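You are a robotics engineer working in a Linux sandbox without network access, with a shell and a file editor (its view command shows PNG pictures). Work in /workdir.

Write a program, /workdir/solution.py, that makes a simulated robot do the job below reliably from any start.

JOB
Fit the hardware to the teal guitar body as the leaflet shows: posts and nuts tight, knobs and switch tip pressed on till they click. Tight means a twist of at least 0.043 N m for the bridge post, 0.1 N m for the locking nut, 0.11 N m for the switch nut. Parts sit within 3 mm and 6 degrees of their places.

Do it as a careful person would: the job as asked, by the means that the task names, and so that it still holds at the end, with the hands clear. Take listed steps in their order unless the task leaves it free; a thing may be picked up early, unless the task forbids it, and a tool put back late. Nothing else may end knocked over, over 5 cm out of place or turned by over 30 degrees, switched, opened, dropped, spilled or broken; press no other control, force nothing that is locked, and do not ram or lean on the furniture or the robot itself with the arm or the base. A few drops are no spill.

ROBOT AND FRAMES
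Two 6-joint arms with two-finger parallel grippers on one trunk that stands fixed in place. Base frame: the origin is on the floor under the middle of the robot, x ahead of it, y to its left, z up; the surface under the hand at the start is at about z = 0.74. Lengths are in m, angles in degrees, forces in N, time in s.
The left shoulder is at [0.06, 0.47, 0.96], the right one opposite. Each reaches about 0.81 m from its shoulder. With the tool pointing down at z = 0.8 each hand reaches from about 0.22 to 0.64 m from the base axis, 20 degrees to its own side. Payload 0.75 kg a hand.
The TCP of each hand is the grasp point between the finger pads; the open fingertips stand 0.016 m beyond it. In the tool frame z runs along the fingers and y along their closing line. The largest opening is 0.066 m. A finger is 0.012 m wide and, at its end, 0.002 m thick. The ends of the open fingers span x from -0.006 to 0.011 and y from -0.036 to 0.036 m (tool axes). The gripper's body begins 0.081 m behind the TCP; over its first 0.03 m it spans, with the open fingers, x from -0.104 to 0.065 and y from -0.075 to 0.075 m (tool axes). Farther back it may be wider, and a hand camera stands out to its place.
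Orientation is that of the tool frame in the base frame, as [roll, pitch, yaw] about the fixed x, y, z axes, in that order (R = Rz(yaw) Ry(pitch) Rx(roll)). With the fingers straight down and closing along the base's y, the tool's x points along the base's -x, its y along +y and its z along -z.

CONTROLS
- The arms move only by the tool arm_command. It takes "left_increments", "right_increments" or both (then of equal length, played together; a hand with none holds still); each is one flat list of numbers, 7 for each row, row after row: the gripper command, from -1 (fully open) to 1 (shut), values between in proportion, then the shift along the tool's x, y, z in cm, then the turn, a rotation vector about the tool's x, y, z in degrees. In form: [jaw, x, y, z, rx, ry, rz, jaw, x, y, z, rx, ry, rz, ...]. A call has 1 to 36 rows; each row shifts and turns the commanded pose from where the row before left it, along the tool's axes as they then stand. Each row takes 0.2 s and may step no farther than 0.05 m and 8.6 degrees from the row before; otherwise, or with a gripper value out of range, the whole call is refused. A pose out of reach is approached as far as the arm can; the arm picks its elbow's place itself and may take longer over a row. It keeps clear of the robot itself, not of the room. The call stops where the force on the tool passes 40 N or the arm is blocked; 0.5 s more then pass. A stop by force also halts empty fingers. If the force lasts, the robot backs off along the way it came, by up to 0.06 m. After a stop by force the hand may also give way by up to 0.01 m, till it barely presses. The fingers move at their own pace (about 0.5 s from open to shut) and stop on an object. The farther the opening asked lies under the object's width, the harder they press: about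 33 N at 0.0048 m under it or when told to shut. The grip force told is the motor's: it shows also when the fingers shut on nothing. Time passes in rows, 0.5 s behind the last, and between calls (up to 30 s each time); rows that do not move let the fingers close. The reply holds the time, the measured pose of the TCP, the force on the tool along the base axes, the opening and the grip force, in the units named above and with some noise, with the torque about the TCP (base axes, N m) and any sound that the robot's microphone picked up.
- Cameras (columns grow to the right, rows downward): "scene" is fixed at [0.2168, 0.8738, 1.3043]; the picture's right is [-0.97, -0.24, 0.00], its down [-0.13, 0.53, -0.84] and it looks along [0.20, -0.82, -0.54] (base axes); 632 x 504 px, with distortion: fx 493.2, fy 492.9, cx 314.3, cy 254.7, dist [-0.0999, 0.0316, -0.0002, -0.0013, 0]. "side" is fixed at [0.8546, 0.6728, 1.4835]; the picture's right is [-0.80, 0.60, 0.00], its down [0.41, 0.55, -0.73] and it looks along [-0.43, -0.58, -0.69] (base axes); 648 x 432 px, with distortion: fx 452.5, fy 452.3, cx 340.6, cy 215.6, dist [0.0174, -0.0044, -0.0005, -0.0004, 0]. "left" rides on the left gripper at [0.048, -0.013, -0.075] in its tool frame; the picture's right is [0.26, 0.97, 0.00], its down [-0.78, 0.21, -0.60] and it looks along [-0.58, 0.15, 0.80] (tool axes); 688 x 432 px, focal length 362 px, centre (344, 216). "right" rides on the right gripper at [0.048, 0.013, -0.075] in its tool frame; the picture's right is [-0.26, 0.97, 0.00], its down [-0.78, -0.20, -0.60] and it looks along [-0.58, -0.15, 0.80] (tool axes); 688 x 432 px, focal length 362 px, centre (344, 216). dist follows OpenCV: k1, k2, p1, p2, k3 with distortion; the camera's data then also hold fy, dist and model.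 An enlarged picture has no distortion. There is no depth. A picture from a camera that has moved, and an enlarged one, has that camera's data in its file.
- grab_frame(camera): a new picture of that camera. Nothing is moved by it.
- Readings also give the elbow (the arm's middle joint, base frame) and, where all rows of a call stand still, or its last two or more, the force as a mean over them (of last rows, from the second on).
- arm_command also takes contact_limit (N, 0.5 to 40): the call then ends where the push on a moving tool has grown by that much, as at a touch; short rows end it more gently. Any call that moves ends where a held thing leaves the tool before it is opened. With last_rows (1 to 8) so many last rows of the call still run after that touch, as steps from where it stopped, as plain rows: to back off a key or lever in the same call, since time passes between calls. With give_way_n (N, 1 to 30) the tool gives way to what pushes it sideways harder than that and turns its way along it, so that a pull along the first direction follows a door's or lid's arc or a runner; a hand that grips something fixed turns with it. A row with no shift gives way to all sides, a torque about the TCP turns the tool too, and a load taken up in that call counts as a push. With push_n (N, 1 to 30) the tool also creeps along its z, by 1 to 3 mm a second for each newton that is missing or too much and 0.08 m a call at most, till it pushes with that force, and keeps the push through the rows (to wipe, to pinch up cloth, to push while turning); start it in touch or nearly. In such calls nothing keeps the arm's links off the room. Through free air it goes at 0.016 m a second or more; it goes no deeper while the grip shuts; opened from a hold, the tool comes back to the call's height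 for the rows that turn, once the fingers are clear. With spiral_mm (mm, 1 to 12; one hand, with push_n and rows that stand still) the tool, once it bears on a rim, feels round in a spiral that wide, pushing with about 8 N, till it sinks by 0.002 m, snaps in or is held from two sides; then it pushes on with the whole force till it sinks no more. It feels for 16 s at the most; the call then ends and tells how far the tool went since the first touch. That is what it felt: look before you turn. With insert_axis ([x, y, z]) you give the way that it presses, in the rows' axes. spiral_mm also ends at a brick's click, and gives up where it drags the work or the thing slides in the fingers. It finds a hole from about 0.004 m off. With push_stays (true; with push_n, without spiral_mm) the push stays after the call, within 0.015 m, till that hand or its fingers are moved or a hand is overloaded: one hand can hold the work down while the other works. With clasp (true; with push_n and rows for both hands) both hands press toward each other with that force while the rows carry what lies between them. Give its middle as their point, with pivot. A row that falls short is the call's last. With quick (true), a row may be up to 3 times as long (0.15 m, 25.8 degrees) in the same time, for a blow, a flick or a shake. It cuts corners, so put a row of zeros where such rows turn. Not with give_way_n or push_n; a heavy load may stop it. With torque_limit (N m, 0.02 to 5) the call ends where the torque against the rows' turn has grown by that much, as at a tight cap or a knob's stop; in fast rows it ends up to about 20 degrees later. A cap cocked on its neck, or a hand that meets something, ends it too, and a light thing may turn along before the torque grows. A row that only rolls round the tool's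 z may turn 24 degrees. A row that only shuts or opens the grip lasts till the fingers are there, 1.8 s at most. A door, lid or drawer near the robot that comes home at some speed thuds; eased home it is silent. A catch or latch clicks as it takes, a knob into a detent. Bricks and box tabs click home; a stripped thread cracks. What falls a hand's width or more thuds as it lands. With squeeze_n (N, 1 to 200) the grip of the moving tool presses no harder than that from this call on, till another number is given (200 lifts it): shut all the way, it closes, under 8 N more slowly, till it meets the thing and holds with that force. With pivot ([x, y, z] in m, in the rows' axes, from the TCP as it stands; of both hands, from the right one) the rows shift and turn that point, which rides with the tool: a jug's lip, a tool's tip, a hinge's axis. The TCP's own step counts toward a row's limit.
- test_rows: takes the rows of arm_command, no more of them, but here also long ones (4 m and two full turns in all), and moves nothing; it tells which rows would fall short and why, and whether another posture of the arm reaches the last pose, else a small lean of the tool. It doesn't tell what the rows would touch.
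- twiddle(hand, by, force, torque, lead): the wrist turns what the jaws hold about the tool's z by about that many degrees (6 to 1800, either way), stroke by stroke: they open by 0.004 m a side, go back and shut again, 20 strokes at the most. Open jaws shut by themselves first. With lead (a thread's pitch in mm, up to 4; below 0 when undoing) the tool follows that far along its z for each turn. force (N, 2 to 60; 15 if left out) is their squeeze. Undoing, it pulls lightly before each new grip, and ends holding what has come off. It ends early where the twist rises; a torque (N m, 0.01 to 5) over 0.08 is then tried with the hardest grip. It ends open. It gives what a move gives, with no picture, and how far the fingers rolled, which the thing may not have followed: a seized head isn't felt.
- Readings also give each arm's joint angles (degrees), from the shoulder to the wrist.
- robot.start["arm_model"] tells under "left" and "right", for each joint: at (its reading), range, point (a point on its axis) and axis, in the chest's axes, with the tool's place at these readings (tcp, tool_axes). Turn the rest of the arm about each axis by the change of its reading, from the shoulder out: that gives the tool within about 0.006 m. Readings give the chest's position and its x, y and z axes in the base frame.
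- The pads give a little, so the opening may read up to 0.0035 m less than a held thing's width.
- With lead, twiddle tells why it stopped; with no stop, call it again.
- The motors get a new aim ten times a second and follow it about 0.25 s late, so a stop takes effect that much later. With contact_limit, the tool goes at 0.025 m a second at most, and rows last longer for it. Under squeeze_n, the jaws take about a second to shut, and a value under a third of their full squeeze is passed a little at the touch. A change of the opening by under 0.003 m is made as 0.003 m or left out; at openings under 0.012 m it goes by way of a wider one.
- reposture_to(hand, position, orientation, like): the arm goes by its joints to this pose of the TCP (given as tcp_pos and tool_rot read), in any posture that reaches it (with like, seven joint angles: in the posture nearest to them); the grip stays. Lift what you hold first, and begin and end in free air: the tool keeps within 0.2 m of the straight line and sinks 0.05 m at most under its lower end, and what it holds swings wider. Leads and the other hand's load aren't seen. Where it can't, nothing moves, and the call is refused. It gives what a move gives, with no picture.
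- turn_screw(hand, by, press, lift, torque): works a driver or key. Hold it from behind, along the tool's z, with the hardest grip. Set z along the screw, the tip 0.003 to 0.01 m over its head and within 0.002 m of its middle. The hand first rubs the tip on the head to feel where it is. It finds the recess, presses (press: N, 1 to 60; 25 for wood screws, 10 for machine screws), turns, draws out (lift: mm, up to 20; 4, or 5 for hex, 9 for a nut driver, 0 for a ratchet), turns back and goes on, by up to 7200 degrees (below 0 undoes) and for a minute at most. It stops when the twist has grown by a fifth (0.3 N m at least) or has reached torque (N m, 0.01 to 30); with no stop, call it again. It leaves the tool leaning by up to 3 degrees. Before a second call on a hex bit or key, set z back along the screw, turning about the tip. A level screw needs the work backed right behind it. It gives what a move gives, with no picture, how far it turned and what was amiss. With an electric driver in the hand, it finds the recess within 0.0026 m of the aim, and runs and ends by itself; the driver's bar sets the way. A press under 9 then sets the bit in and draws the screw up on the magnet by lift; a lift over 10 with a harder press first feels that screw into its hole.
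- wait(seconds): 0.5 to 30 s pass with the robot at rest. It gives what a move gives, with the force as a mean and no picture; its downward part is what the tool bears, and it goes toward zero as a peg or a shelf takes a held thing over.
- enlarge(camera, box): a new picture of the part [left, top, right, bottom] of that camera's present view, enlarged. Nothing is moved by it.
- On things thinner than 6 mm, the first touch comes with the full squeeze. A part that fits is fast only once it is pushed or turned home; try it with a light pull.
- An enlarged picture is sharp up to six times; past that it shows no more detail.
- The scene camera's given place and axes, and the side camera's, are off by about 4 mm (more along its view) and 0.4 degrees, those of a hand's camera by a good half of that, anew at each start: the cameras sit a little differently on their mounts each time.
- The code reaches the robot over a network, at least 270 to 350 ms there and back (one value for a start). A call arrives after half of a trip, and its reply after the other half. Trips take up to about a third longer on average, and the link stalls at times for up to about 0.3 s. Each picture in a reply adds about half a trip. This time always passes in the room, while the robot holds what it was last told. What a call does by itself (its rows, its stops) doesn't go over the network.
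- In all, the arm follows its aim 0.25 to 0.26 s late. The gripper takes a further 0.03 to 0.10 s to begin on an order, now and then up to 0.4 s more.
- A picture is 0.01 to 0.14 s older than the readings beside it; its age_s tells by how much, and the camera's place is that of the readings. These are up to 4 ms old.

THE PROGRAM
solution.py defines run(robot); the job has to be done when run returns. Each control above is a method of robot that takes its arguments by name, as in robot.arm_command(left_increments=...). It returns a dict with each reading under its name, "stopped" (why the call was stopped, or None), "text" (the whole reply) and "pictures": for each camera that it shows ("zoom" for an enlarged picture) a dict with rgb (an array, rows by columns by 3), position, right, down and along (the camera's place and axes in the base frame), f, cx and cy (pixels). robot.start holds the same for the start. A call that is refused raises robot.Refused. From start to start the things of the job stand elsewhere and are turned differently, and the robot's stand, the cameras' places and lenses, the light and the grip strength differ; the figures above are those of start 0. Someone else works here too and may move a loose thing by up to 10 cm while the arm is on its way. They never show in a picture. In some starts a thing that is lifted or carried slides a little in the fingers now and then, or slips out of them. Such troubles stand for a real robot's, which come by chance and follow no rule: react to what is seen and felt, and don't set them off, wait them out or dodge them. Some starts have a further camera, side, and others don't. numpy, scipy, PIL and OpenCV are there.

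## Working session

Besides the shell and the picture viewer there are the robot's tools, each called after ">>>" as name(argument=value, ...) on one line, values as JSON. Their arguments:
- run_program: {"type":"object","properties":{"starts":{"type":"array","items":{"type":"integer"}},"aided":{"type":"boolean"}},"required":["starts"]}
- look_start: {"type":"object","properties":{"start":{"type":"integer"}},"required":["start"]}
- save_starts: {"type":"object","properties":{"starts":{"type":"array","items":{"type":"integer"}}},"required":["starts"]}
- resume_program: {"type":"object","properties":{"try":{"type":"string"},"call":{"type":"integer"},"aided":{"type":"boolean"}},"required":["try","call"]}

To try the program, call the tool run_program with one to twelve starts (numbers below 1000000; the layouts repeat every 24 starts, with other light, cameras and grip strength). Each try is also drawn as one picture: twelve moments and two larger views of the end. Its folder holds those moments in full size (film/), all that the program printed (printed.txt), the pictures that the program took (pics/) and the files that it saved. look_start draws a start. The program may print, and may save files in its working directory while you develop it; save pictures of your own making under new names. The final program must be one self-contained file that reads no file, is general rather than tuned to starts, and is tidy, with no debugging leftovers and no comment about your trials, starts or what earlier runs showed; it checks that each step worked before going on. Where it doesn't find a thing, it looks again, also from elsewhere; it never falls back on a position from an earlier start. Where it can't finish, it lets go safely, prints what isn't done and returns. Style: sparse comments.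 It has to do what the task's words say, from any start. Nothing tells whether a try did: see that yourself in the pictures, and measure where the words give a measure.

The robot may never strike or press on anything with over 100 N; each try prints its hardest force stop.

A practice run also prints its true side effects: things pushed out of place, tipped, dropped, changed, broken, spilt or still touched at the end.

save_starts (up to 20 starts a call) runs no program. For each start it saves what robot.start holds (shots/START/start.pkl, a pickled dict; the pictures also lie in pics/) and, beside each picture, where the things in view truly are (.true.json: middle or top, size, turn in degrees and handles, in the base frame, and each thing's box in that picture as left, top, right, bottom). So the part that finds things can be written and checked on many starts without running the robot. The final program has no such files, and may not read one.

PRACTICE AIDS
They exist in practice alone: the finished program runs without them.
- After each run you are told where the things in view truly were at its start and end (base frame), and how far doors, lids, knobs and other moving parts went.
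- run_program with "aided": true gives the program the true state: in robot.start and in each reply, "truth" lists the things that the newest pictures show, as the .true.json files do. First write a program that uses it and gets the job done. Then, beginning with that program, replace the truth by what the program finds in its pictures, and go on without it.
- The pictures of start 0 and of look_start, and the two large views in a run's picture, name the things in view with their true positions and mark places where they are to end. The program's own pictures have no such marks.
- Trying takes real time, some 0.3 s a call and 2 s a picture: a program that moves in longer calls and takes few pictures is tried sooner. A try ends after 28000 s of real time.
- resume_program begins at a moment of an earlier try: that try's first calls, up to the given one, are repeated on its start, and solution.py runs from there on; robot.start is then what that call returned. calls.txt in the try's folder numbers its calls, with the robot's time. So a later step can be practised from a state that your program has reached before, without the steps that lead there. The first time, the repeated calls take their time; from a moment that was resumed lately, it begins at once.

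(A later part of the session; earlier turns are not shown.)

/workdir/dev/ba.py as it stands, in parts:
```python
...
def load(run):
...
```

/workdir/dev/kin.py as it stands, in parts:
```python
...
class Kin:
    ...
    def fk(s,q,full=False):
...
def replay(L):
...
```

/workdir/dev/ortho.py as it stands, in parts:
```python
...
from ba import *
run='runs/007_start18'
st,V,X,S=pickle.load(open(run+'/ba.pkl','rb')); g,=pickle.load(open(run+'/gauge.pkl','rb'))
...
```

View /workdir/pics/t.png

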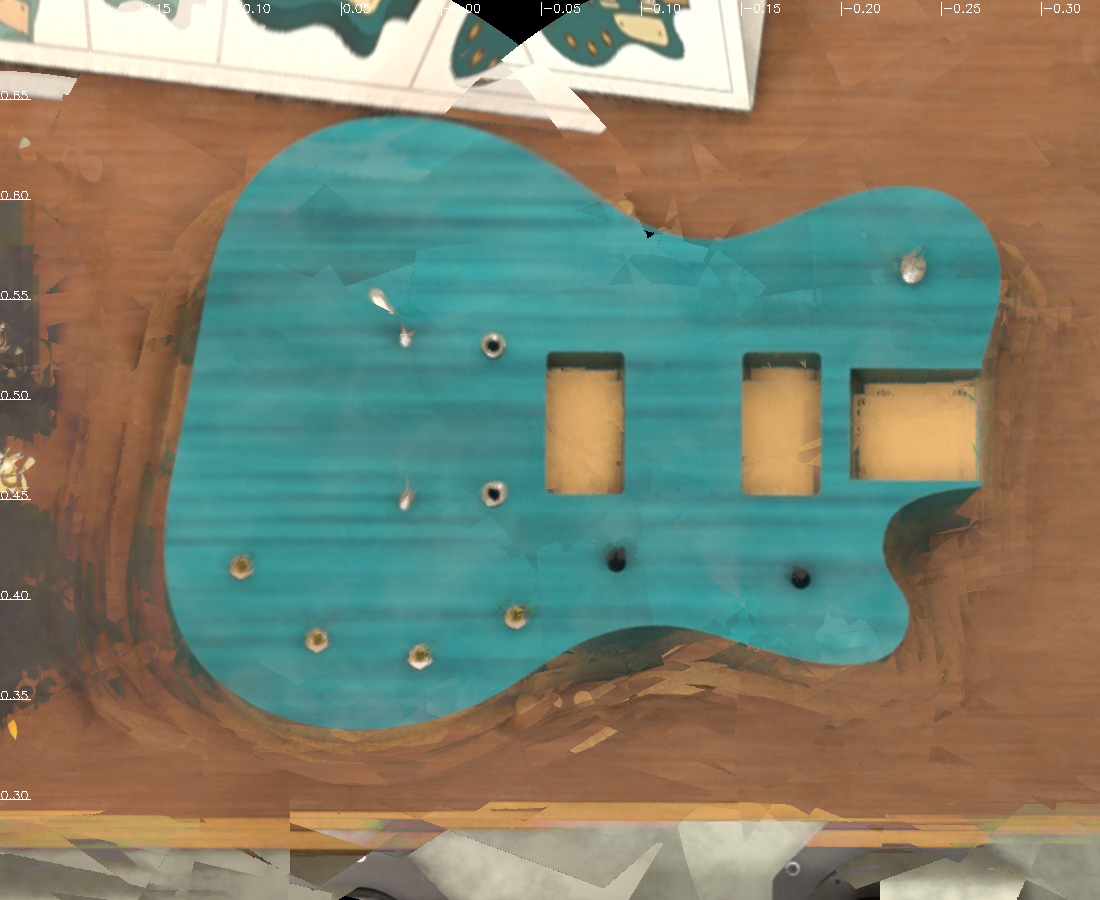

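```bash
cd /workdir
cat > dev/core.py <<'EOF'
import pickle, time
import cv2
import numpy as np
from scipy.spatial.transform import Rotation

JOINTS = [0, 1, 3, 4, 5, 6]
UP = np.array([0., 0., 1.])
rad, deg, norm = np.radians, np.degrees, np.linalg.norm
np.set_printoptions(precision=2, suppress=True, linewidth=200)


def unit(v):
    v = np.asarray(v, float)
    return v / max(norm(v), 1e-12)


def turn(v):
    t = norm(v)
    if t < 1e-12:
        return np.eye(3)
    x, y, z = np.asarray(v) / t
    K = np.array([[0, -z, y], [z, 0, -x], [-y, x, 0]])
    return np.eye(3) + np.sin(t) * K + (1 - np.cos(t)) * K @ K


def rotvec(R):
    return cv2.Rodrigues(np.ascontiguousarray(R))[0].ravel() if np.trace(R) < 2.9 else \
        (lambda w: w * (np.arcsin(min(norm(w), 1)) / max(norm(w), 1e-12)))(np.array([R[2, 1] - R[1, 2], R[0, 2] - R[2, 0], R[1, 0] - R[0, 1]]) / 2)


def square(M):
    U, _, V = np.linalg.svd(M)
    return U @ V


def heading(a):
    return np.array([np.cos(rad(a)), np.sin(rad(a)), 0.])


def bearing(v):
    return deg(np.arctan2(v[1], v[0]))


def hand_pose(yaw=0., lean=0., toward=None):
    """Tool axes with the camera looking along yaw and the fingers swung by lean toward a bearing."""
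    down = turn(UP * rad(yaw)) @ np.diag([-1., 1., -1.])
    return turn(np.cross(heading(yaw if toward is None else toward), UP) * rad(lean)) @ down


class Picture:
    def __init__(self, data, arm=None):
        self.rgb, self.arm = data['rgb'], arm
        self.f, self.c = data['f'], np.array([data['cx'], data['cy']]) - 0.5
        self.p = np.array(data['position'], float)
        self.R = square(np.array([data['right'], data['down'], data['along']]).T)
        if arm:
            R = self.R @ arm.cam_R.T
            self.q = arm.inverse(self.p - R @ arm.cam_p, R, arm.q)[0]
            self.opening = arm.opening
            self.refresh()

    def refresh(self):
        self.p, self.R = self.arm.camera(self.q)

    def project(self, X):
        c = (np.asarray(X) - self.p) @ self.R
        return c[..., :2] / np.maximum(c[..., 2:], 1e-4) * self.f + self.c

    def ray(self, uv):
        uv = (np.asarray(uv, float) - self.c) / self.f
        return np.concatenate([uv, np.ones_like(uv[..., :1])], -1) @ self.R.T

    def on_level(self, uv, z):
        d = self.ray(uv)
        return self.p + d * (z - self.p[2]) / d[..., 2:]


class Arm:
    def __init__(self, bot, side):
        self.bot, self.side = bot, side
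        start = bot.robot.start
        model, chest = start['arm_model'][side], np.array(start['chest position'])
        self.q0 = rad(model['at'])[JOINTS]
        self.points = np.array(model['point'])[JOINTS] + chest
        self.axes = np.array([unit(a) for a in np.array(model['axis'])[JOINTS]])
        self.limits = rad(model['range'])[JOINTS]
        self.p0, self.R0 = np.array(model['tcp']) + chest, square(np.array(model['tool_axes']).T)
        self.shoulder = self.points[1]
        first = Picture(start['pictures'][side])
        self.cam_p, self.cam_R = self.R0.T @ (first.p - self.p0), self.R0.T @ first.R
        self.offset, self.mount = np.zeros(6), np.zeros(6)
        self.q, self.aim, self.jaw = self.q0.copy(), self.q0.copy(), -1.
        self.read(start)

    def forward(self, q, full=False):
        R, t, axes, points = np.eye(3), np.zeros(3), [], []
        for axis, point, angle in zip(self.axes, self.points, q - self.q0):
            axes.append(R @ axis)
            points.append(R @ point + t)
            R = R @ turn(axis * angle)
            t = points[-1] - R @ point
        p, R = R @ self.p0 + t, R @ self.R0
        if not full:
            return p, R
        axes, points = np.array(axes), np.array(points)
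        return p, R, np.vstack([np.cross(axes, p - points).T, axes.T]), points

    def inverse(self, p, R, q):
        q = q.copy()
        for _ in range(40):
            p1, R1, J, _ = self.forward(q, True)
            e = np.r_[p - p1, rotvec(R @ R1.T)]
            if np.abs(e).max() < 2e-6:
                return q, True
            d = np.linalg.solve(J.T @ J + 1e-6 * np.eye(6), J.T @ e)
            q += d * min(1, 0.3 / np.abs(d).max())
            q[2] = max(q[2], rad(13))
        return q, False

    def pose(self, q=None):
        return self.forward((self.q if q is None else q) + self.offset)

    def camera(self, q=None):
        p, R = self.pose(q)
        return p + R @ (self.cam_p + self.mount[:3]), R @ turn(self.mount[3:]) @ self.cam_R

    def solve(self, p, R, seed=None):
        q, ok = self.inverse(np.asarray(p, float), R, (self.q if seed is None else seed) + self.offset)
        return q - self.offset if ok else None

    def read(self, reply):
        s = self.side
        q = rad(reply[s + '_joint angles'])[JOINTS]
        p, R, J, _ = self.forward(q, True)
        seen = Rotation.from_euler('xyz', reply[s + '_tool_rot'], degrees=True).as_matrix()
        e = np.r_[reply[s + '_tcp_pos'] - p, rotvec(seen @ R.T)]
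        w = np.array([8, 8, 8, 1, 1, 1.])
        self.q = q + np.linalg.lstsq(np.vstack([J * w[:, None], np.eye(6)]), np.r_[e * w, np.zeros(6)], rcond=None)[0]
        self.opening, self.squeeze = reply[s + '_opening'], reply[s + '_grip_force']
        self.force = np.array(reply.get(s + '_mean force', reply[s + '_contact_force']))
        self.torque = np.array(reply[s + '_torque'])

    def rows(self, path):
        rows, q0 = [], self.aim
        p0, R0 = self.forward(q0)
        for item in path:
            q, self.jaw = item if isinstance(item, tuple) else (item, self.jaw)
            p, R = self.forward(q)
            n = int(max(norm(p - p0) / 0.046, deg(norm(rotvec(R0.T @ R))) / 8)) + 1
            for i in range(1, n + 1):
                p, R = self.forward(q0 + (q - q0) * i / n)
                rows.append([self.jaw, *(R0.T @ (p - p0) * 100), *deg(rotvec(R0.T @ R))])
                p0, R0 = p, R
            q0 = q
        self.aim = q0.copy()
        return rows

    def play(self, path, **options):
        rows = self.rows(path)
        for i in range(0, len(rows), 36):
            reply = self.bot.call('arm_command', **{self.side + '_increments': np.ravel(rows[i:i + 36]).tolist()}, **options)
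            if reply['stopped']:
                break
        return reply

    def look(self, at=None, half=None):
        if at is None:
            return Picture(self.bot.call('grab_frame', camera=self.side)['pictures'][self.side], self)
        p, R = self.camera()
        c = (np.asarray(at) - p) @ R
        h = float(np.clip(half * 362 / c[2], 36, 215))
        w = h * 688 / 432
        u, v = np.clip(344 + 362 * c[0] / c[2], w, 688 - w), np.clip(216 + 362 * c[1] / c[2], h, 432 - h)
        box = [float(x) for x in (u - w, v - h, u + w, v + h)]
        return Picture(self.bot.call('enlarge', camera=self.side, box=box)['pictures']['zoom'], self)


LOG = []


class Bot:
    def __init__(self, robot):
        self.robot = robot
        self.left, self.right = self.arms = Arm(self, 'left'), Arm(self, 'right')
        LOG.append(('start', {}, {k: v for k, v in robot.start.items() if k != 'pictures'}))

    def call(self, name, **arguments):
        t = time.time()
        reply = getattr(self.robot, name)(**arguments)
        LOG.append((name, arguments, {k: (v if k != 'pictures' else {c: {a: b for a, b in p.items() if a != 'rgb'} for c, p in v.items()}) for k, v in reply.items()}, time.time() - t))
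        if 'clock' in reply:
            self.clock = reply['clock']
            for arm in self.arms:
                arm.read(reply)
        return reply
EOF
cat > dev/devrun.py <<'EOF'

CAL = {18: ([0.23,0.35,-0.19,0.05,0.00,-2.76,1.92,-0.90,0.45,-0.06,-0.17,0.08],[0.26,0.06,0.08,-1.54,0.74,0.15,5.41,1.06,-2.84,0.08,0.02,0.01])}
OUT = open('out.txt', 'w')
SHOTS = []
def say(*a):
    print(*a, file=OUT, flush=True)
def setcal(b, n):
    for arm, c in zip(b.arms, CAL[n]):
        arm.offset = rad(c[:6]); arm.mount = np.r_[np.array(c[6:9]) / 1000, rad(c[9:])]
def keep(name, pic, **kw):
    cv2.imwrite('s%03d_%s.png' % (len(SHOTS), name), pic.rgb[:, :, ::-1])
    SHOTS.append(dict(name=name, p=pic.p, R=pic.R, f=pic.f, c=pic.c, q=getattr(pic, 'q', None), side=pic.arm.side if pic.arm else None, opening=getattr(pic, 'opening', None), **kw))
def jgo(arm, p, R, seed=None, **kw):
    q = arm.solve(p, R, seed)
    if q is None:
        say('unreachable', p); return None
    n = int(deg(np.abs(q - arm.aim).max()) / 6) + 1
    return arm.play([arm.aim + (q - arm.aim) * (i + 1) / n for i in range(n)] + [q], **kw)
def run(robot):
    try:
        main(Bot(robot))
    finally:
        pickle.dump(LOG, open('log.pkl', 'wb')); pickle.dump(SHOTS, open('shots.pkl', 'wb'))
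EOF
cat > dev/e3.py <<'EOF'
def main(b):
    setcal(b, 18)
    L, R = b.left, b.right
    jgo(R, [.36,-.40,.95], hand_pose(0))
    G = dict(bush=[.453,-.027,.79], stud=[.449,.017,.803], pot=[.372,.01,.797], gpin=[.42,-.088,.797])
    S = dict(post=[.527,.276,.758], post2=[.464,.391,.747], spacer=[.348,.25,.754], nut=[.577,.249,.756], knob=[.428,.288,.757], washer=[.485,.214,.757],
             snut=[.545,.214,.757], socket=[.425,.214,.755], tip=[.615,.31,.755], pin=[.605,.214,.755])
    def views(arm, T, half=.016, near=True):
        for n, P in T.items():
            P = np.array(P); az = bearing(P - arm.shoulder)
            reach = norm((P - arm.shoulder)[:2])
            hf = half[n] if isinstance(half, dict) else half
            if jgo(arm, P + [0,0,.055] - heading(az) * (.005 if reach < .58 else reach - .575), hand_pose(az)):
                keep(n + '_top', arm.look(P, hf), at=P)
            if jgo(arm, P + [0,0,.05] - heading(az) * .11, hand_pose(az, 35)):
                keep(n + '_side', arm.look(P, hf), at=P)
            jgo(arm, arm.pose()[0] + [0,0,.04], hand_pose(az, 15))
    views(L, S, {k: .02 if k in ('tip', 'washer', 'knob') else .014 for k in S})
    jgo(L, [.35,.2,.92], hand_pose(-40))
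    views(L, {k: G[k] for k in ('stud', 'pot')})
    jgo(L, [.35,.3,.95], hand_pose(-20))
    T = dict(pickup=[.429,-.407,.753], ring=[.545,-.371,.744], bridge=[.336,-.485,.746], tail=[.33,-.564,.747], guard=[.71,-.403,.755])
    views(R, T, dict(pickup=.04, ring=.05, bridge=.045, tail=.04, guard=.05))
    jgo(R, [.4,-.3,.92], hand_pose(30))
    views(R, dict(switch=[.566,-.236,.803], gpin=G['gpin'], bush=G['bush'], cav=[.489,-.17,.785]), dict(switch=.018, gpin=.014, bush=.012, cav=.04))
    jgo(R, [.40,-.12,.93], hand_pose(60, 0))
    jgo(L, [.40,.12,.90], hand_pose(-90, 50))
    keep('other', L.look())
    jgo(R, [.40,-.12,.93], hand_pose(0, 0))
    keep('other', L.look()); keep('finger', L.look([.40,-.12,.95], .05))
    jgo(R, [.40,-.12,.93], hand_pose(90, 0)); keep('other', L.look()); keep('finger', L.look([.40,-.12,.95], .05))
    R.play([(R.aim, .5)] * 3); keep('finger', L.look([.40,-.12,.94], .03))
EOF
cat dev/core.py dev/devrun.py dev/e3.py > solution.py
```

```text
(no output)
```

>>> run_program(starts=[18])

```text
start 18: the program ran to its end; ended at 238 s after 120 calls; force stops 1, the hardest at 40 N; side effects: none; picture: runs/008_start18/film.png
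truly, at the start (base frame, m): covered pickup middle [0.429, -0.407, 0.753], turned -52.0 degrees; pickup ring middle [0.62, -0.554, 0.744], turned 64.0 degrees; brass spacer middle [0.348, 0.25, 0.754], turned 2.0 degrees; covered pickup middle [0.433, -0.512, 0.753], turned -34.0 degrees; pickup ring middle [0.545, -0.371, 0.744], turned -163.0 degrees; brass spacer middle [0.507, 0.354, 0.754], turned -22.0 degrees; bridge middle [0.336, -0.485, 0.746], turned -96.0 degrees; tailpiece middle [0.33, -0.564, 0.747], turned -176.0 degrees; switch washer middle [0.485, 0.214, 0.759], turned -90.0 degrees; finger guard middle [0.71, -0.403, 0.755], turned -84.0 degrees; bridge post middle [0.527, 0.276, 0.758], turned 3.0 degrees; locking nut middle [0.577, 0.249, 0.756], turned 66.0 degrees; bridge post middle [0.464, 0.391, 0.747], turned -140.0 degrees; locking nut middle [0.66, 0.187, 0.746], turned -62.0 degrees; control knob middle [0.341, 0.215, 0.757], turned -157.0 degrees; control knob middle [0.428, 0.288, 0.757], turned -57.0 degrees
truly, at the end (base frame, m): covered pickup middle [0.429, -0.407, 0.753], turned -52.0 degrees; pickup ring middle [0.62, -0.554, 0.744], turned 64.0 degrees; brass spacer middle [0.348, 0.25, 0.754], turned 2.0 degrees; covered pickup middle [0.434, -0.513, 0.753], turned -34.0 degrees; pickup ring middle [0.545, -0.371, 0.744], turned -163.0 degrees; brass spacer middle [0.507, 0.354, 0.754], turned -22.0 degrees; bridge middle [0.336, -0.485, 0.746], turned -96.0 degrees; tailpiece middle [0.293, -0.557, 0.747], turned 174.0 degrees; switch washer middle [0.485, 0.214, 0.759], turned -90.0 degrees; finger guard middle [0.71, -0.403, 0.755], turned -84.0 degrees; bridge post middle [0.527, 0.276, 0.758], turned 3.0 degrees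; locking nut middle [0.577, 0.249, 0.756], turned 66.0 degrees; bridge post middle [0.464, 0.391, 0.747], turned -140.0 degrees; locking nut middle [0.66, 0.187, 0.746], turned -62.0 degrees; control knob middle [0.341, 0.215, 0.757], turned -157.0 degrees; control knob middle [0.428, 0.288, 0.757], turned -57.0 degrees
```

```bash
cd /workdir; cat runs/008_start18/out.txt; cat > dev/mont.py <<'EOF'
import sys,glob,cv2,numpy as np
def mont(files,cols=4,w=500,out='pics/t.png',crop=None):
    ims=[]
    for f in files:
        im=cv2.imread(f) if isinstance(f,str) else f
        if crop: im=im[:,crop:-crop]
        im=cv2.resize(im,(w,int(w*432/(688-2*(crop or 0)))),interpolation=cv2.INTER_AREA)
        if isinstance(f,str): cv2.putText(im,f.split('/')[-1][:-4],(3,14),0,.5,(0,255,0),1)
        ims.append(im)
    while len(ims)%cols: ims.append(ims[0]*0)
    cv2.imwrite(out,np.vstack([np.hstack(ims[i:i+cols]) for i in range(0,len(ims),cols)]))
if __name__=='__main__':
    mont(sys.argv[4:],int(sys.argv[1]),int(sys.argv[2]),crop=int(sys.argv[3]))
EOF
python3 -c "
import pickle
L=pickle.load(open('runs/008_start18/log.pkl','rb'))
for i,l in enumerate(L):
    if l[2].get('stopped'): print(i,l[2]['text'][:900])
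"; ls runs/008_start18 | tr '\n' ' '; python3 dev/mont.py 5 400 120 runs/008_start18/s0[01]*.png
```

```text
84 clock: 168.4
left_tcp_pos: [0.3554, 0.2969, 0.949]
left_tool_rot: [-179.6, -0.2, 162.8]
left_contact_force: [2.1, -1.2, 0.0]
left_torque: [0.06, 0.04, -0.02]
left_opening: 0.066
left_grip_force: 0.1
left_joint angles: [30.1, 0.8, 0.0, 110.8, 0.5, 68.5, 12.7]
left_elbow: [0.115, 0.438, 1.2589]
right_tcp_pos: [0.584, -0.4884, 0.7574]
right_tool_rot: [-179.0, -10.6, 173.2]
right_contact_force: [8.6, 0.4, 1.4]
right_torque: [0.07, -0.04, -0.08]
right_opening: 0.066
right_grip_force: 0.1
right_joint angles: [-2.0, 57.5, 0.0, 55.5, -0.1, 77.7, 4.7]
right_elbow: [0.3452, -0.48, 1.071]
right hand out of reach, approached as far as the arm can: row 12 (row 12: joint 2 at its end (1 is at the shoulder); short by 0.016 m and 1.0 degrees)
right joints allow a turn about the tool's z of: [170.0, -180.0]
chest position: [-0.0001, 0.0, 0.9601]
chest axes: [[1.0, 0.0001, 0.0], [-0.0001, 1.0, -0.0001], [
calls.txt film film.png log.pkl out.txt pics printed.txt s000_post_top.png s001_post_side.png s002_post2_top.png s003_post2_side.png s004_spacer_top.png s005_spacer_side.png s006_nut_top.png s007_nut_side.png s008_knob_top.png s009_knob_side.png s010_washer_top.png s011_washer_side.png s012_snut_top.png s013_snut_side.png s014_socket_top.png s015_socket_side.png s016_tip_top.png s017_tip_side.png s018_pin_top.png s019_pin_side.png s020_stud_top.png s021_stud_side.png s022_pot_top.png s023_pot_side.png s024_pickup_top.png s025_pickup_side.png s026_ring_top.png s027_ring_side.png s028_bridge_top.png s029_bridge_side.png s030_tail_top.png s031_tail_side.png s032_guard_top.png s033_guard_side.png s034_switch_top.png s035_switch_side.png s036_gpin_top.png s037_gpin_side.png s038_bush_top.png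 s039_bush_side.png s040_cav_top.png s041_cav_side.png s042_other.png s043_other.png s044_finger.png s045_other.png s046_finger.png s047_finger.png shots.pkl solution.py 
```

View /workdir/pics/t.png

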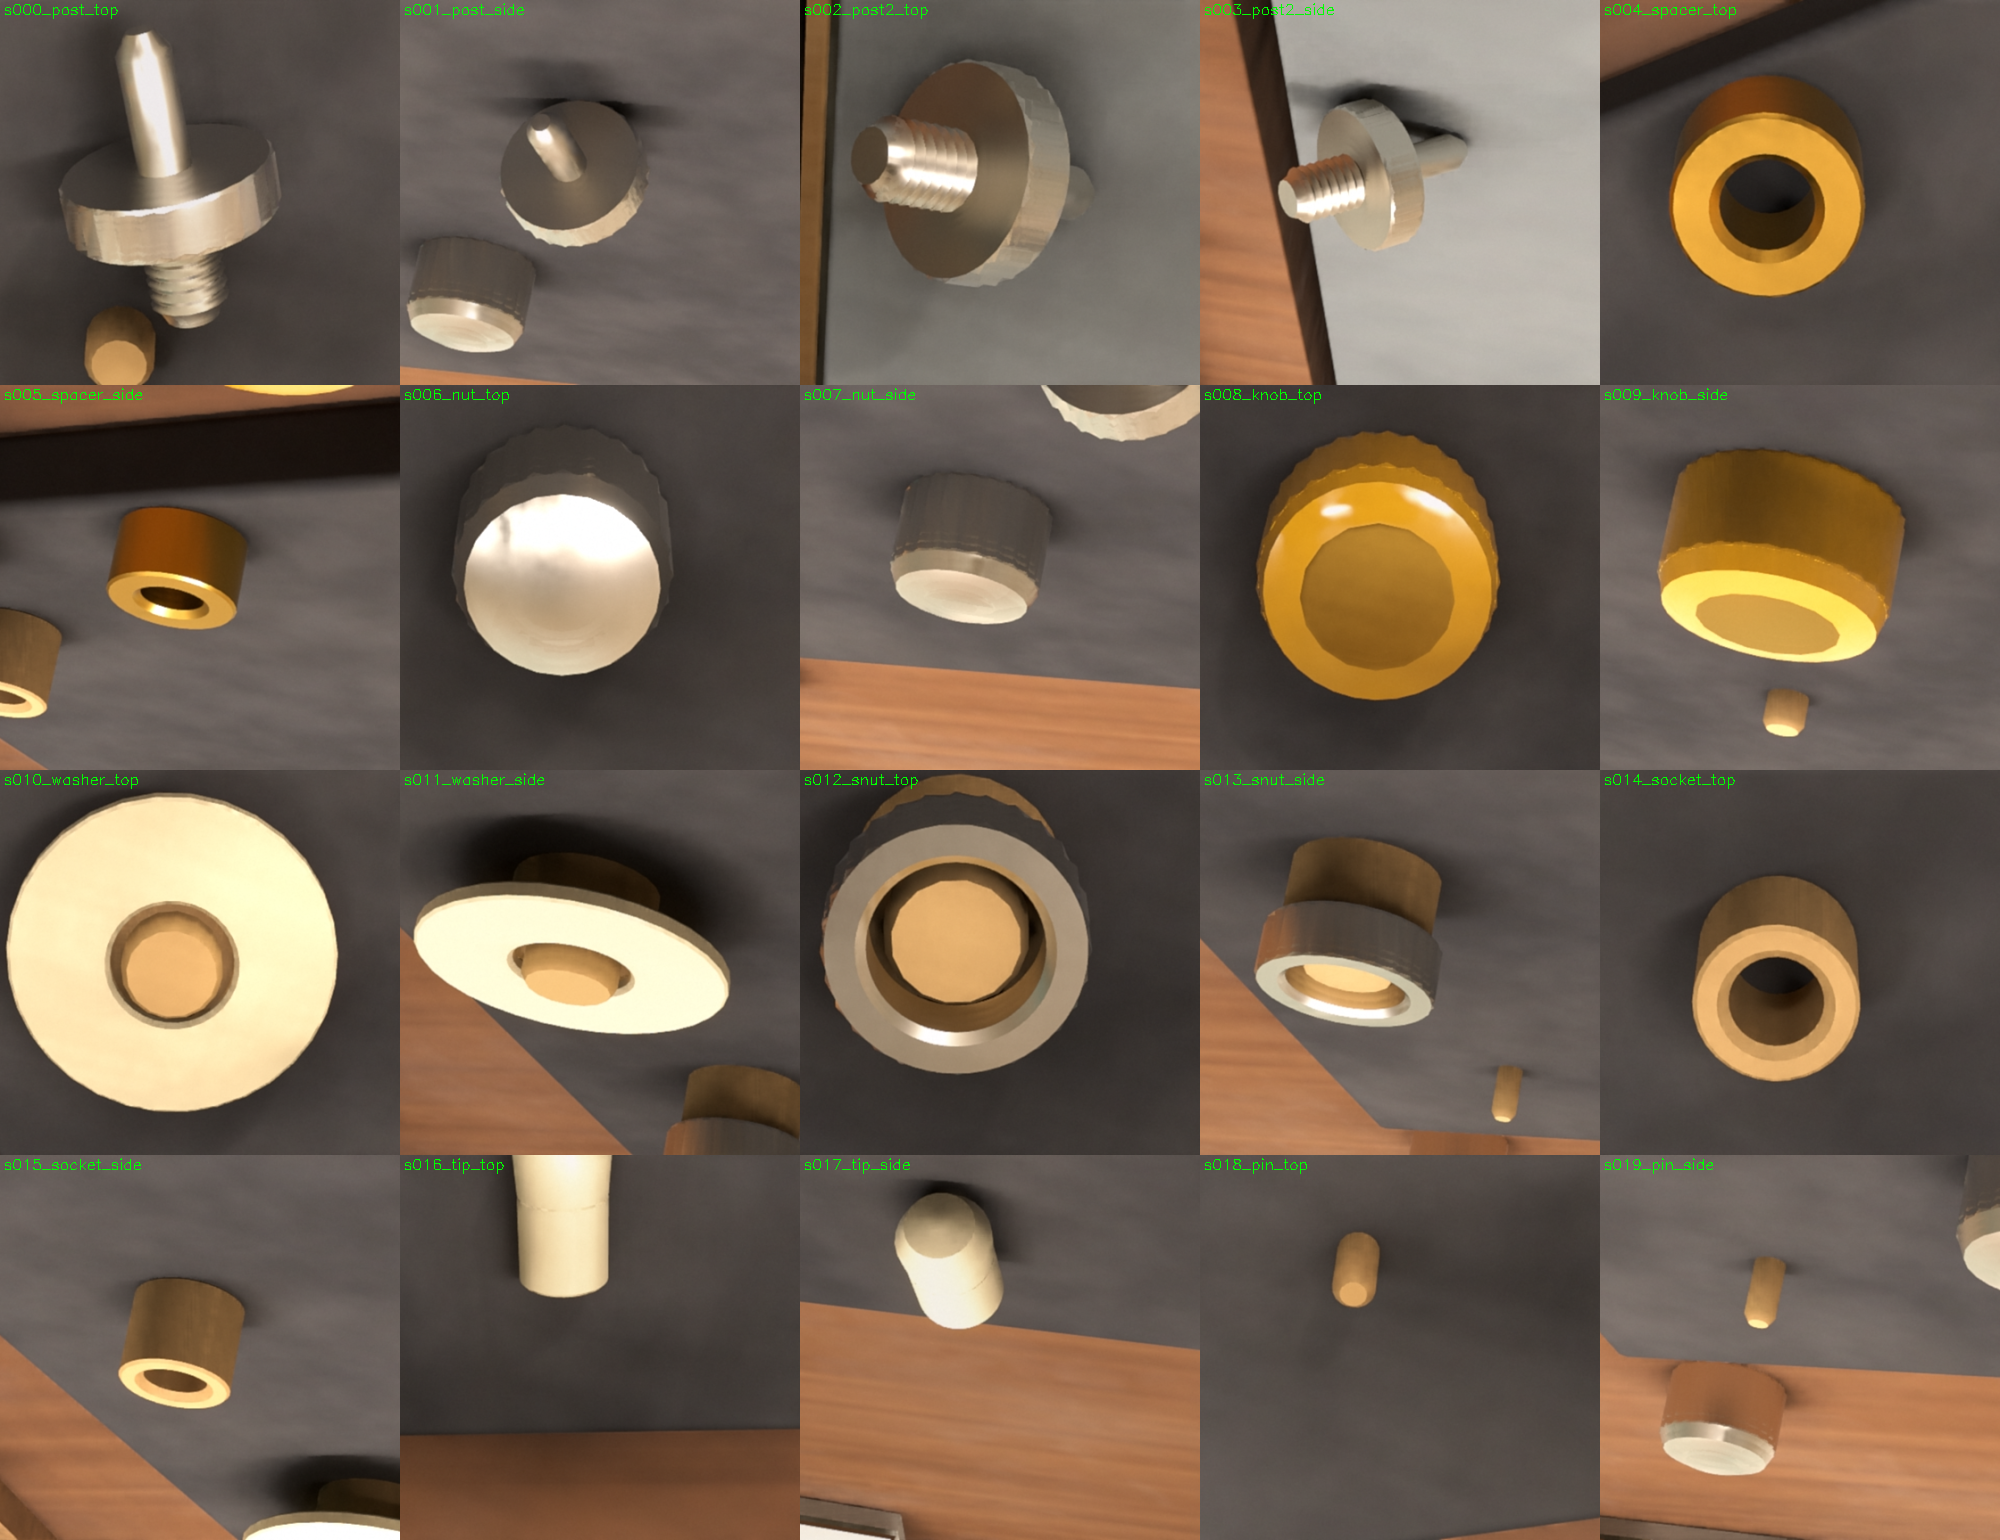

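```bash
cd /workdir; python3 dev/mont.py 4 500 0 runs/008_start18/s0[234]*.png; python3 -c "
import pickle
L=pickle.load(open('runs/008_start18/log.pkl','rb'))
for i,l in enumerate(L):
    for t in l[2].get('text','').split('\n'):
        if 'reach' in t or 'stop' in t or 'joint 2' in t: print(i,t[:300])
print(L[84][2]['stopped'])
"
```

```text
71 right hand out of reach, approached as far as the arm can: row 11 (row 11: the arm can't take that pose from this posture; short by 0.014 m and 3.0 degrees)
76 right hand out of reach, approached as far as the arm can: row 9 (row 9: the arm can't take that pose from this posture; short by 0.007 m and 2.0 degrees)
84 right hand out of reach, approached as far as the arm can: row 12 (row 12: joint 2 at its end (1 is at the shoulder); short by 0.016 m and 1.0 degrees)
84 stops so far: 1, the hardest at 40 N
84 stopped in row 12 (right hand): the force on the tool passed its limit at 40 N (the readings are from after the stop); the commanded pose is now the measured one
86 stops so far: 1, the hardest at 40 N
88 stops so far: 1, the hardest at 40 N
89 stops so far: 1, the hardest at 40 N
90 stops so far: 1, the hardest at 40 N
92 stops so far: 1, the hardest at 40 N
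94 stops so far: 1, the hardest at 40 N
95 stops so far: 1, the hardest at 40 N
97 stops so far: 1, the hardest at 40 N
99 stops so far: 1, the hardest at 40 N
100 stops so far: 1, the hardest at 40 N
102 stops so far: 1, the hardest at 40 N
104 stops so far: 1, the hardest at 40 N
105 stops so far: 1, the hardest at 40 N
107 stops so far: 1, the hardest at 40 N
109 stops so far: 1, the hardest at 40 N
110 stops so far: 1, the hardest at 40 N
111 stops so far: 1, the hardest at 40 N
113 stops so far: 1, the hardest at 40 N
116 stops so far: 1, the hardest at 40 N
119 stops so far: 1, the hardest at 40 N
stopped in row 12 (right hand): the force on the tool passed its limit at 40 N (the readings are from after the stop); the commanded pose is now the measured one
```

View /workdir/pics/t.png

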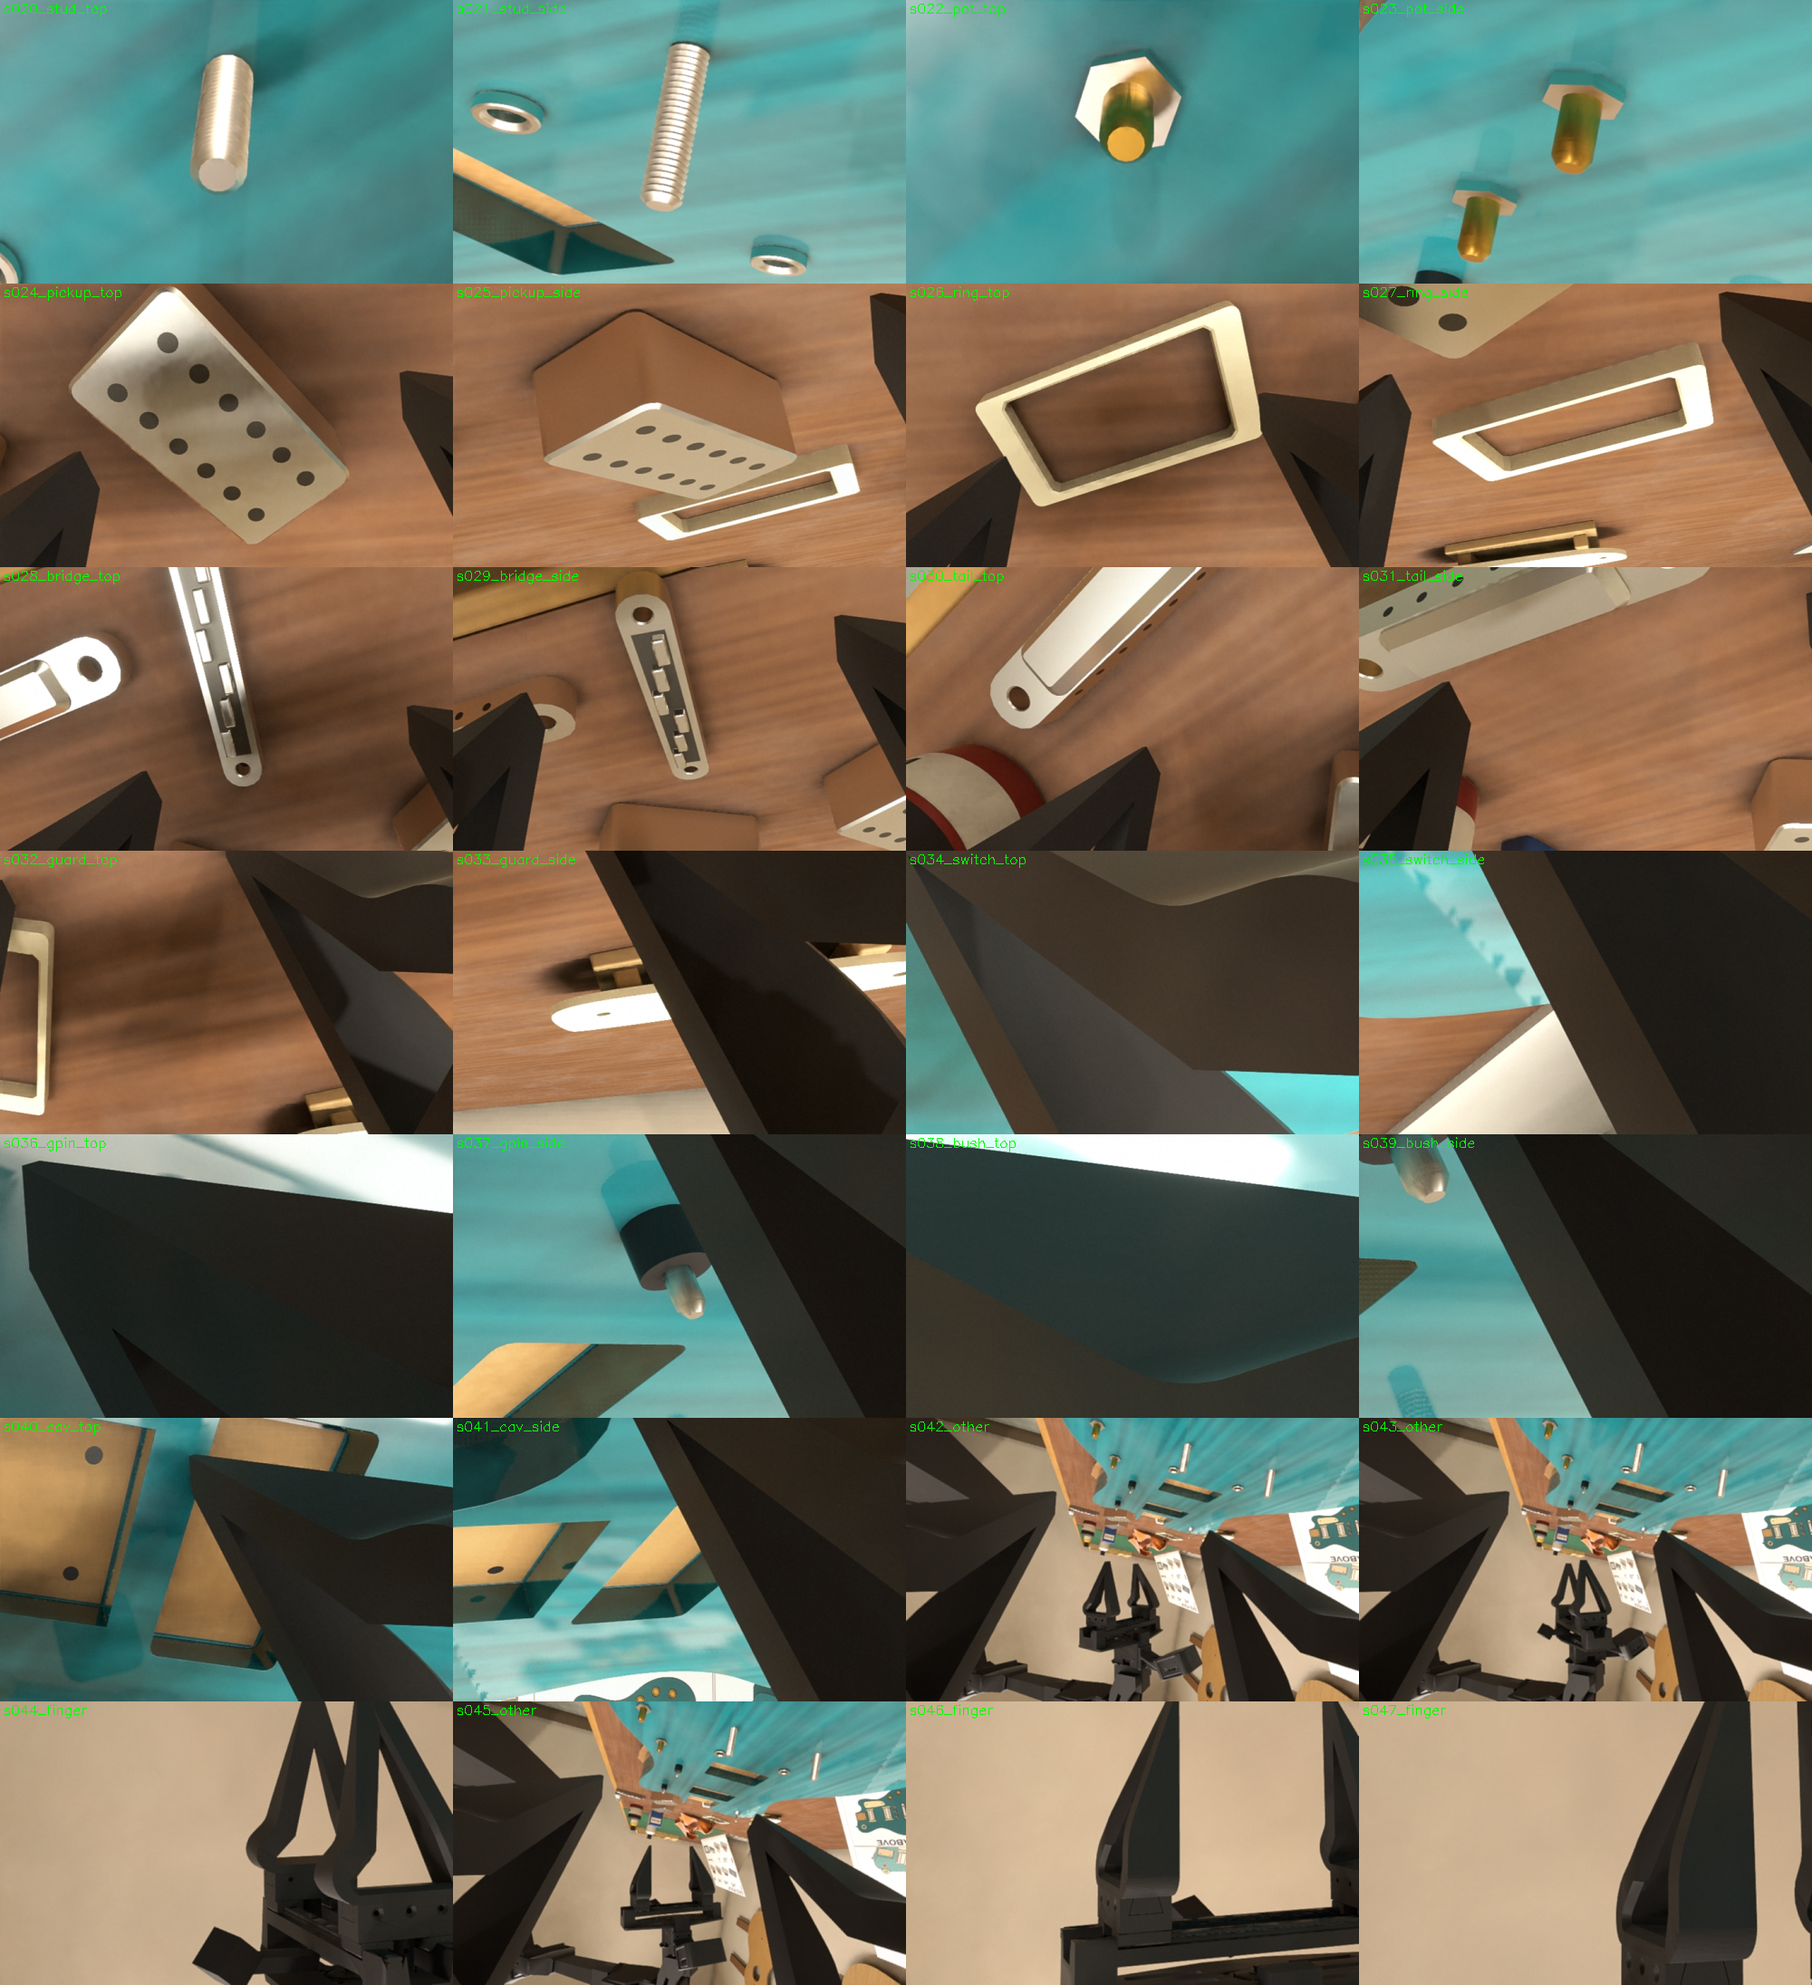

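```bash
cd /workdir; cat > dev/off.py <<'EOF'
import sys,pickle,glob,cv2,numpy as np
exec(open('/workdir/dev/core.py').read())
class Fake:
    pass
def fakebot(n):
    r=Fake(); r.start=pickle.load(open(f'/workdir/shots/{n}/start.pkl','rb')); return Bot(r)
def shots(run):
    out=[]
    for i,s in enumerate(pickle.load(open(run+'/shots.pkl','rb'))):
        p=Picture.__new__(Picture); p.__dict__.update(s); p.rgb=cv2.imread('%s/s%03d_%s.png'%(run,i,s['name']))[:,:,::-1].copy(); p.arm=None; out.append(p)
    return out
EOF
python3 - <<'EOF'
exec(open('dev/off.py').read())
b=fakebot(18)
import sys; sys.path.insert(0,'dev'); import kin
for run in ['006_start18','007_start18','007_start4','007_start2']:
  L=pickle.load(open('runs/'+run+'/log.pkl','rb'))
  for h in ('left','right'):
    K=kin.Kin(L[0][2],h); E=[];T=[]
    for name,kw,r,o in kin.replay(L):
        q,qc,_,_=o[h]; J=K.fk(q,True)[2]
        T.append(-J.T@np.r_[r.get(h+'_mean force',r[h+'_contact_force']),r[h+'_torque']]); E.append(qc-q)
    E=np.array(E);T=np.array(T)
    c=np.array([np.polyfit(E[:,j],T[:,j],1) for j in range(6)])
    print(run,h,'kp',c[:,0],'e0',deg(-c[:,1]/c[:,0]),'res',np.array([np.std(T[:,j]-np.polyval(c[j],E[:,j])) for j in range(6)]),'tmax',abs(T).max(0))
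L=pickle.load(open('runs/008_start18/log.pkl','rb'))
for i in (69,71,73,74,76,78,79,81,83): print(i,L[i][2].get('right_joint angles'),L[i][2].get('right_tcp_pos'))
print(L[0][2]['arm_model']['right']['range'])
EOF
```

```text
006_start18 left kp [ 22.38  13.37 101.71   0.9  -14.91   7.3 ] e0 [-0.04  0.17  0.02 -1.3   0.38  0.27] res [0.23 0.4  0.53 0.11 0.51 0.02] tmax [0.72 1.08 1.51 0.33 0.97 0.08]
006_start18 right kp [   0.88   76.67  113.08    3.35 -107.28    8.21] e0 [ 5.37  0.09 -0.28 -0.01  0.05  0.54] res [0.17 0.18 0.21 0.09 0.08 0.02] tmax [0.45 0.64 0.55 0.28 0.26 0.07]
007_start18 left kp [ 13.    -7.96 101.69  -2.25 -24.96   5.11] e0 [ 0.35 -1.8   0.15 -1.78 -0.4   0.42] res [0.27 0.32 0.78 0.12 0.82 0.03] tmax [0.65 1.19 2.02 0.31 1.64 0.11]
007_start18 right kp [ 13.48 -12.85  88.93  12.82 -11.3    4.65] e0 [-0.07 -1.04 -0.04 -0.47 -0.99  0.22] res [0.32 0.38 1.04 0.13 0.95 0.04] tmax [0.81 0.97 2.14 0.38 1.71 0.11]
007_start4 left kp [ 25.76  -9.83 124.37   1.57  11.35   4.09] e0 [-0.12 -1.22  0.14  0.11  0.5   0.02] res [0.32 0.4  0.91 0.12 0.88 0.04] tmax [1.1  0.94 1.92 0.28 1.53 0.08]
007_start4 right kp [ 22.99 -17.1   58.54  11.1   11.77   3.66] e0 [-0.13 -0.62  0.2  -0.53  1.04  0.32] res [0.31 0.31 1.19 0.11 0.94 0.05] tmax [0.79 1.18 2.06 0.3  1.63 0.12]
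007_start2 left kp [ 31.06 -11.75 125.3    0.38  45.27   4.87] e0 [-0.17 -1.26  0.26 -2.3   0.06  0.2 ] res [0.31 0.36 0.97 0.12 0.96 0.03] tmax [0.83 1.2  2.08 0.3  1.73 0.07]
007_start2 right kp [  12.79  -12.33  144.55   11.03 -105.92    5.03] e0 [-0.09 -0.57 -0.23 -0.55 -0.08  0.37] res [0.28 0.31 0.67 0.14 0.8  0.04] tmax [0.69 0.81 1.98 0.35 1.56 0.09]
69 [11.2, 38.5, 0.0, 83.7, 2.5, 57.3, -0.6] [0.5386, -0.3681, 0.7985]
71 [11.7, 21.5, 0.0, 128.2, 10.2, 1.1, -7.9] [0.4658, -0.3855, 0.7843]
73 [11.8, 24.9, 0.0, 106.5, 2.3, 38.9, 0.3] [0.4891, -0.3752, 0.8123]
74 [-0.6, 14.6, 0.0, 126.9, 1.0, 43.6, 2.3] [0.3622, -0.4706, 0.8016]
76 [0.9, 0.4, 0.0, 158.5, -38.8, 2.9, 44.0] [0.2944, -0.4727, 0.7909]
78 [1.0, 12.0, 0.0, 130.5, 1.4, 38.3, 4.2] [0.3604, -0.4615, 0.8034]
79 [-12.3, 29.9, 0.0, 110.8, -1.6, 55.1, 8.9] [0.3881, -0.5461, 0.7659]
81 [-5.0, 1.9, 0.0, 157.3, -73.5, 9.8, 86.0] [0.2934, -0.5233, 0.7898]
83 [-6.3, 13.4, 0.0, 128.8, -5.0, 39.3, 17.9] [0.3633, -0.5146, 0.8014]
[[-175.0, 175.0], [-104.0, 70.0], [0.0, 0.0], [2.0, 178.0], [-175.0, 175.0], [-105.0, 126.0], [-175.0, 175.0]]
```

```bash
cd /workdir; python3 - <<'EOF'
s=open('dev/core.py').read()
s=s.replace("""            for arm in self.arms:
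                arm.read(reply)
        return reply""","""            for arm in self.arms:
                arm.read(reply)
                moved = arm.side + '_increments' in arguments or arguments.get('hand') == arm.side
                if moved and (reply['stopped'] or arm.side + ' hand out of reach' in reply['text'] or name != 'arm_command'):
                    arm.aim = arm.q.copy()
            LOG[-1][2]['state'] = {a.side: (a.q.copy(), a.aim.copy()) for a in self.arms}
        return reply

    def play_both(self, left, right):
        rows = [arm.rows(path) for arm, path in zip(self.arms, (left, right))]
        n = max(map(len, rows))
        rows = [r + [[arm.jaw] + [0.] * 6] * (n - len(r)) for arm, r in zip(self.arms, rows)]
        for i in range(0, n, 36):
            reply = self.call('arm_command', **{arm.side + '_increments': np.ravel(r[i:i + 36]).tolist() for arm, r in zip(self.arms, rows)})
            if reply['stopped']:
                break
        return reply""")
open('dev/core.py','w').write(s)
EOF
cat > dev/e4.py <<'EOF'
def main(b):
    L, R = b.left, b.right
    rng = np.random.default_rng(0)
    for arm, p in ((L, [.45, .25, .87]), (R, [.56, -.22, .88])):
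        r = b.call('reposture_to', hand=arm.side, position=p, orientation=[180, 0, 180])
        say(r['text'])
        arm.aim = arm.inverse(np.array(p), hand_pose(0), arm.q)[0]
        say(deg(arm.q - arm.aim))
    q0 = [a.aim.copy() for a in b.arms]
    sg = np.array([1, 1, -1, 1, 1, 1])
    for d in list(np.arange(1, 8)) + list(np.arange(6, -8, -1)) + list(np.arange(-6, 4)):
        b.play_both(*[[q + rad(d * .25) * sg] for q in q0])
        say('ramp %5.2f' % (d * .25), *[deg(a.q - q) * sg for a, q in zip(b.arms, q0)])
    W = rad([.4, .8, .7, 1., .4, .6]) * sg
    for name, amps, rep in (('none', [], 1), ('d1', np.linspace(3, .5, 10), 1), ('d1s', np.linspace(2, .5, 6), 1), ('d2', np.linspace(2, .5, 6), 2), ('d1l', np.linspace(2, .3, 16), 1)):
        for t in range(6):
            tg = [q + rad(rng.uniform(-1.5, 1.5, 6)) for q in q0]
            paths = []
            for q in tg:
                path = [q]
                for k, a in enumerate(amps):
                    path += [q + W * a * (-1) ** k] * rep
                paths.append(path + [q])
            b.play_both(*paths)
            say(name, *[deg(a.q - q) for a, q in zip(b.arms, tg)], *[(a.forward(a.q)[0] - a.forward(q)[0]) * 1000 for a, q in zip(b.arms, tg)])
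EOF
cat dev/core.py dev/devrun.py dev/e4.py > solution.py
```

```text
(no output)
```

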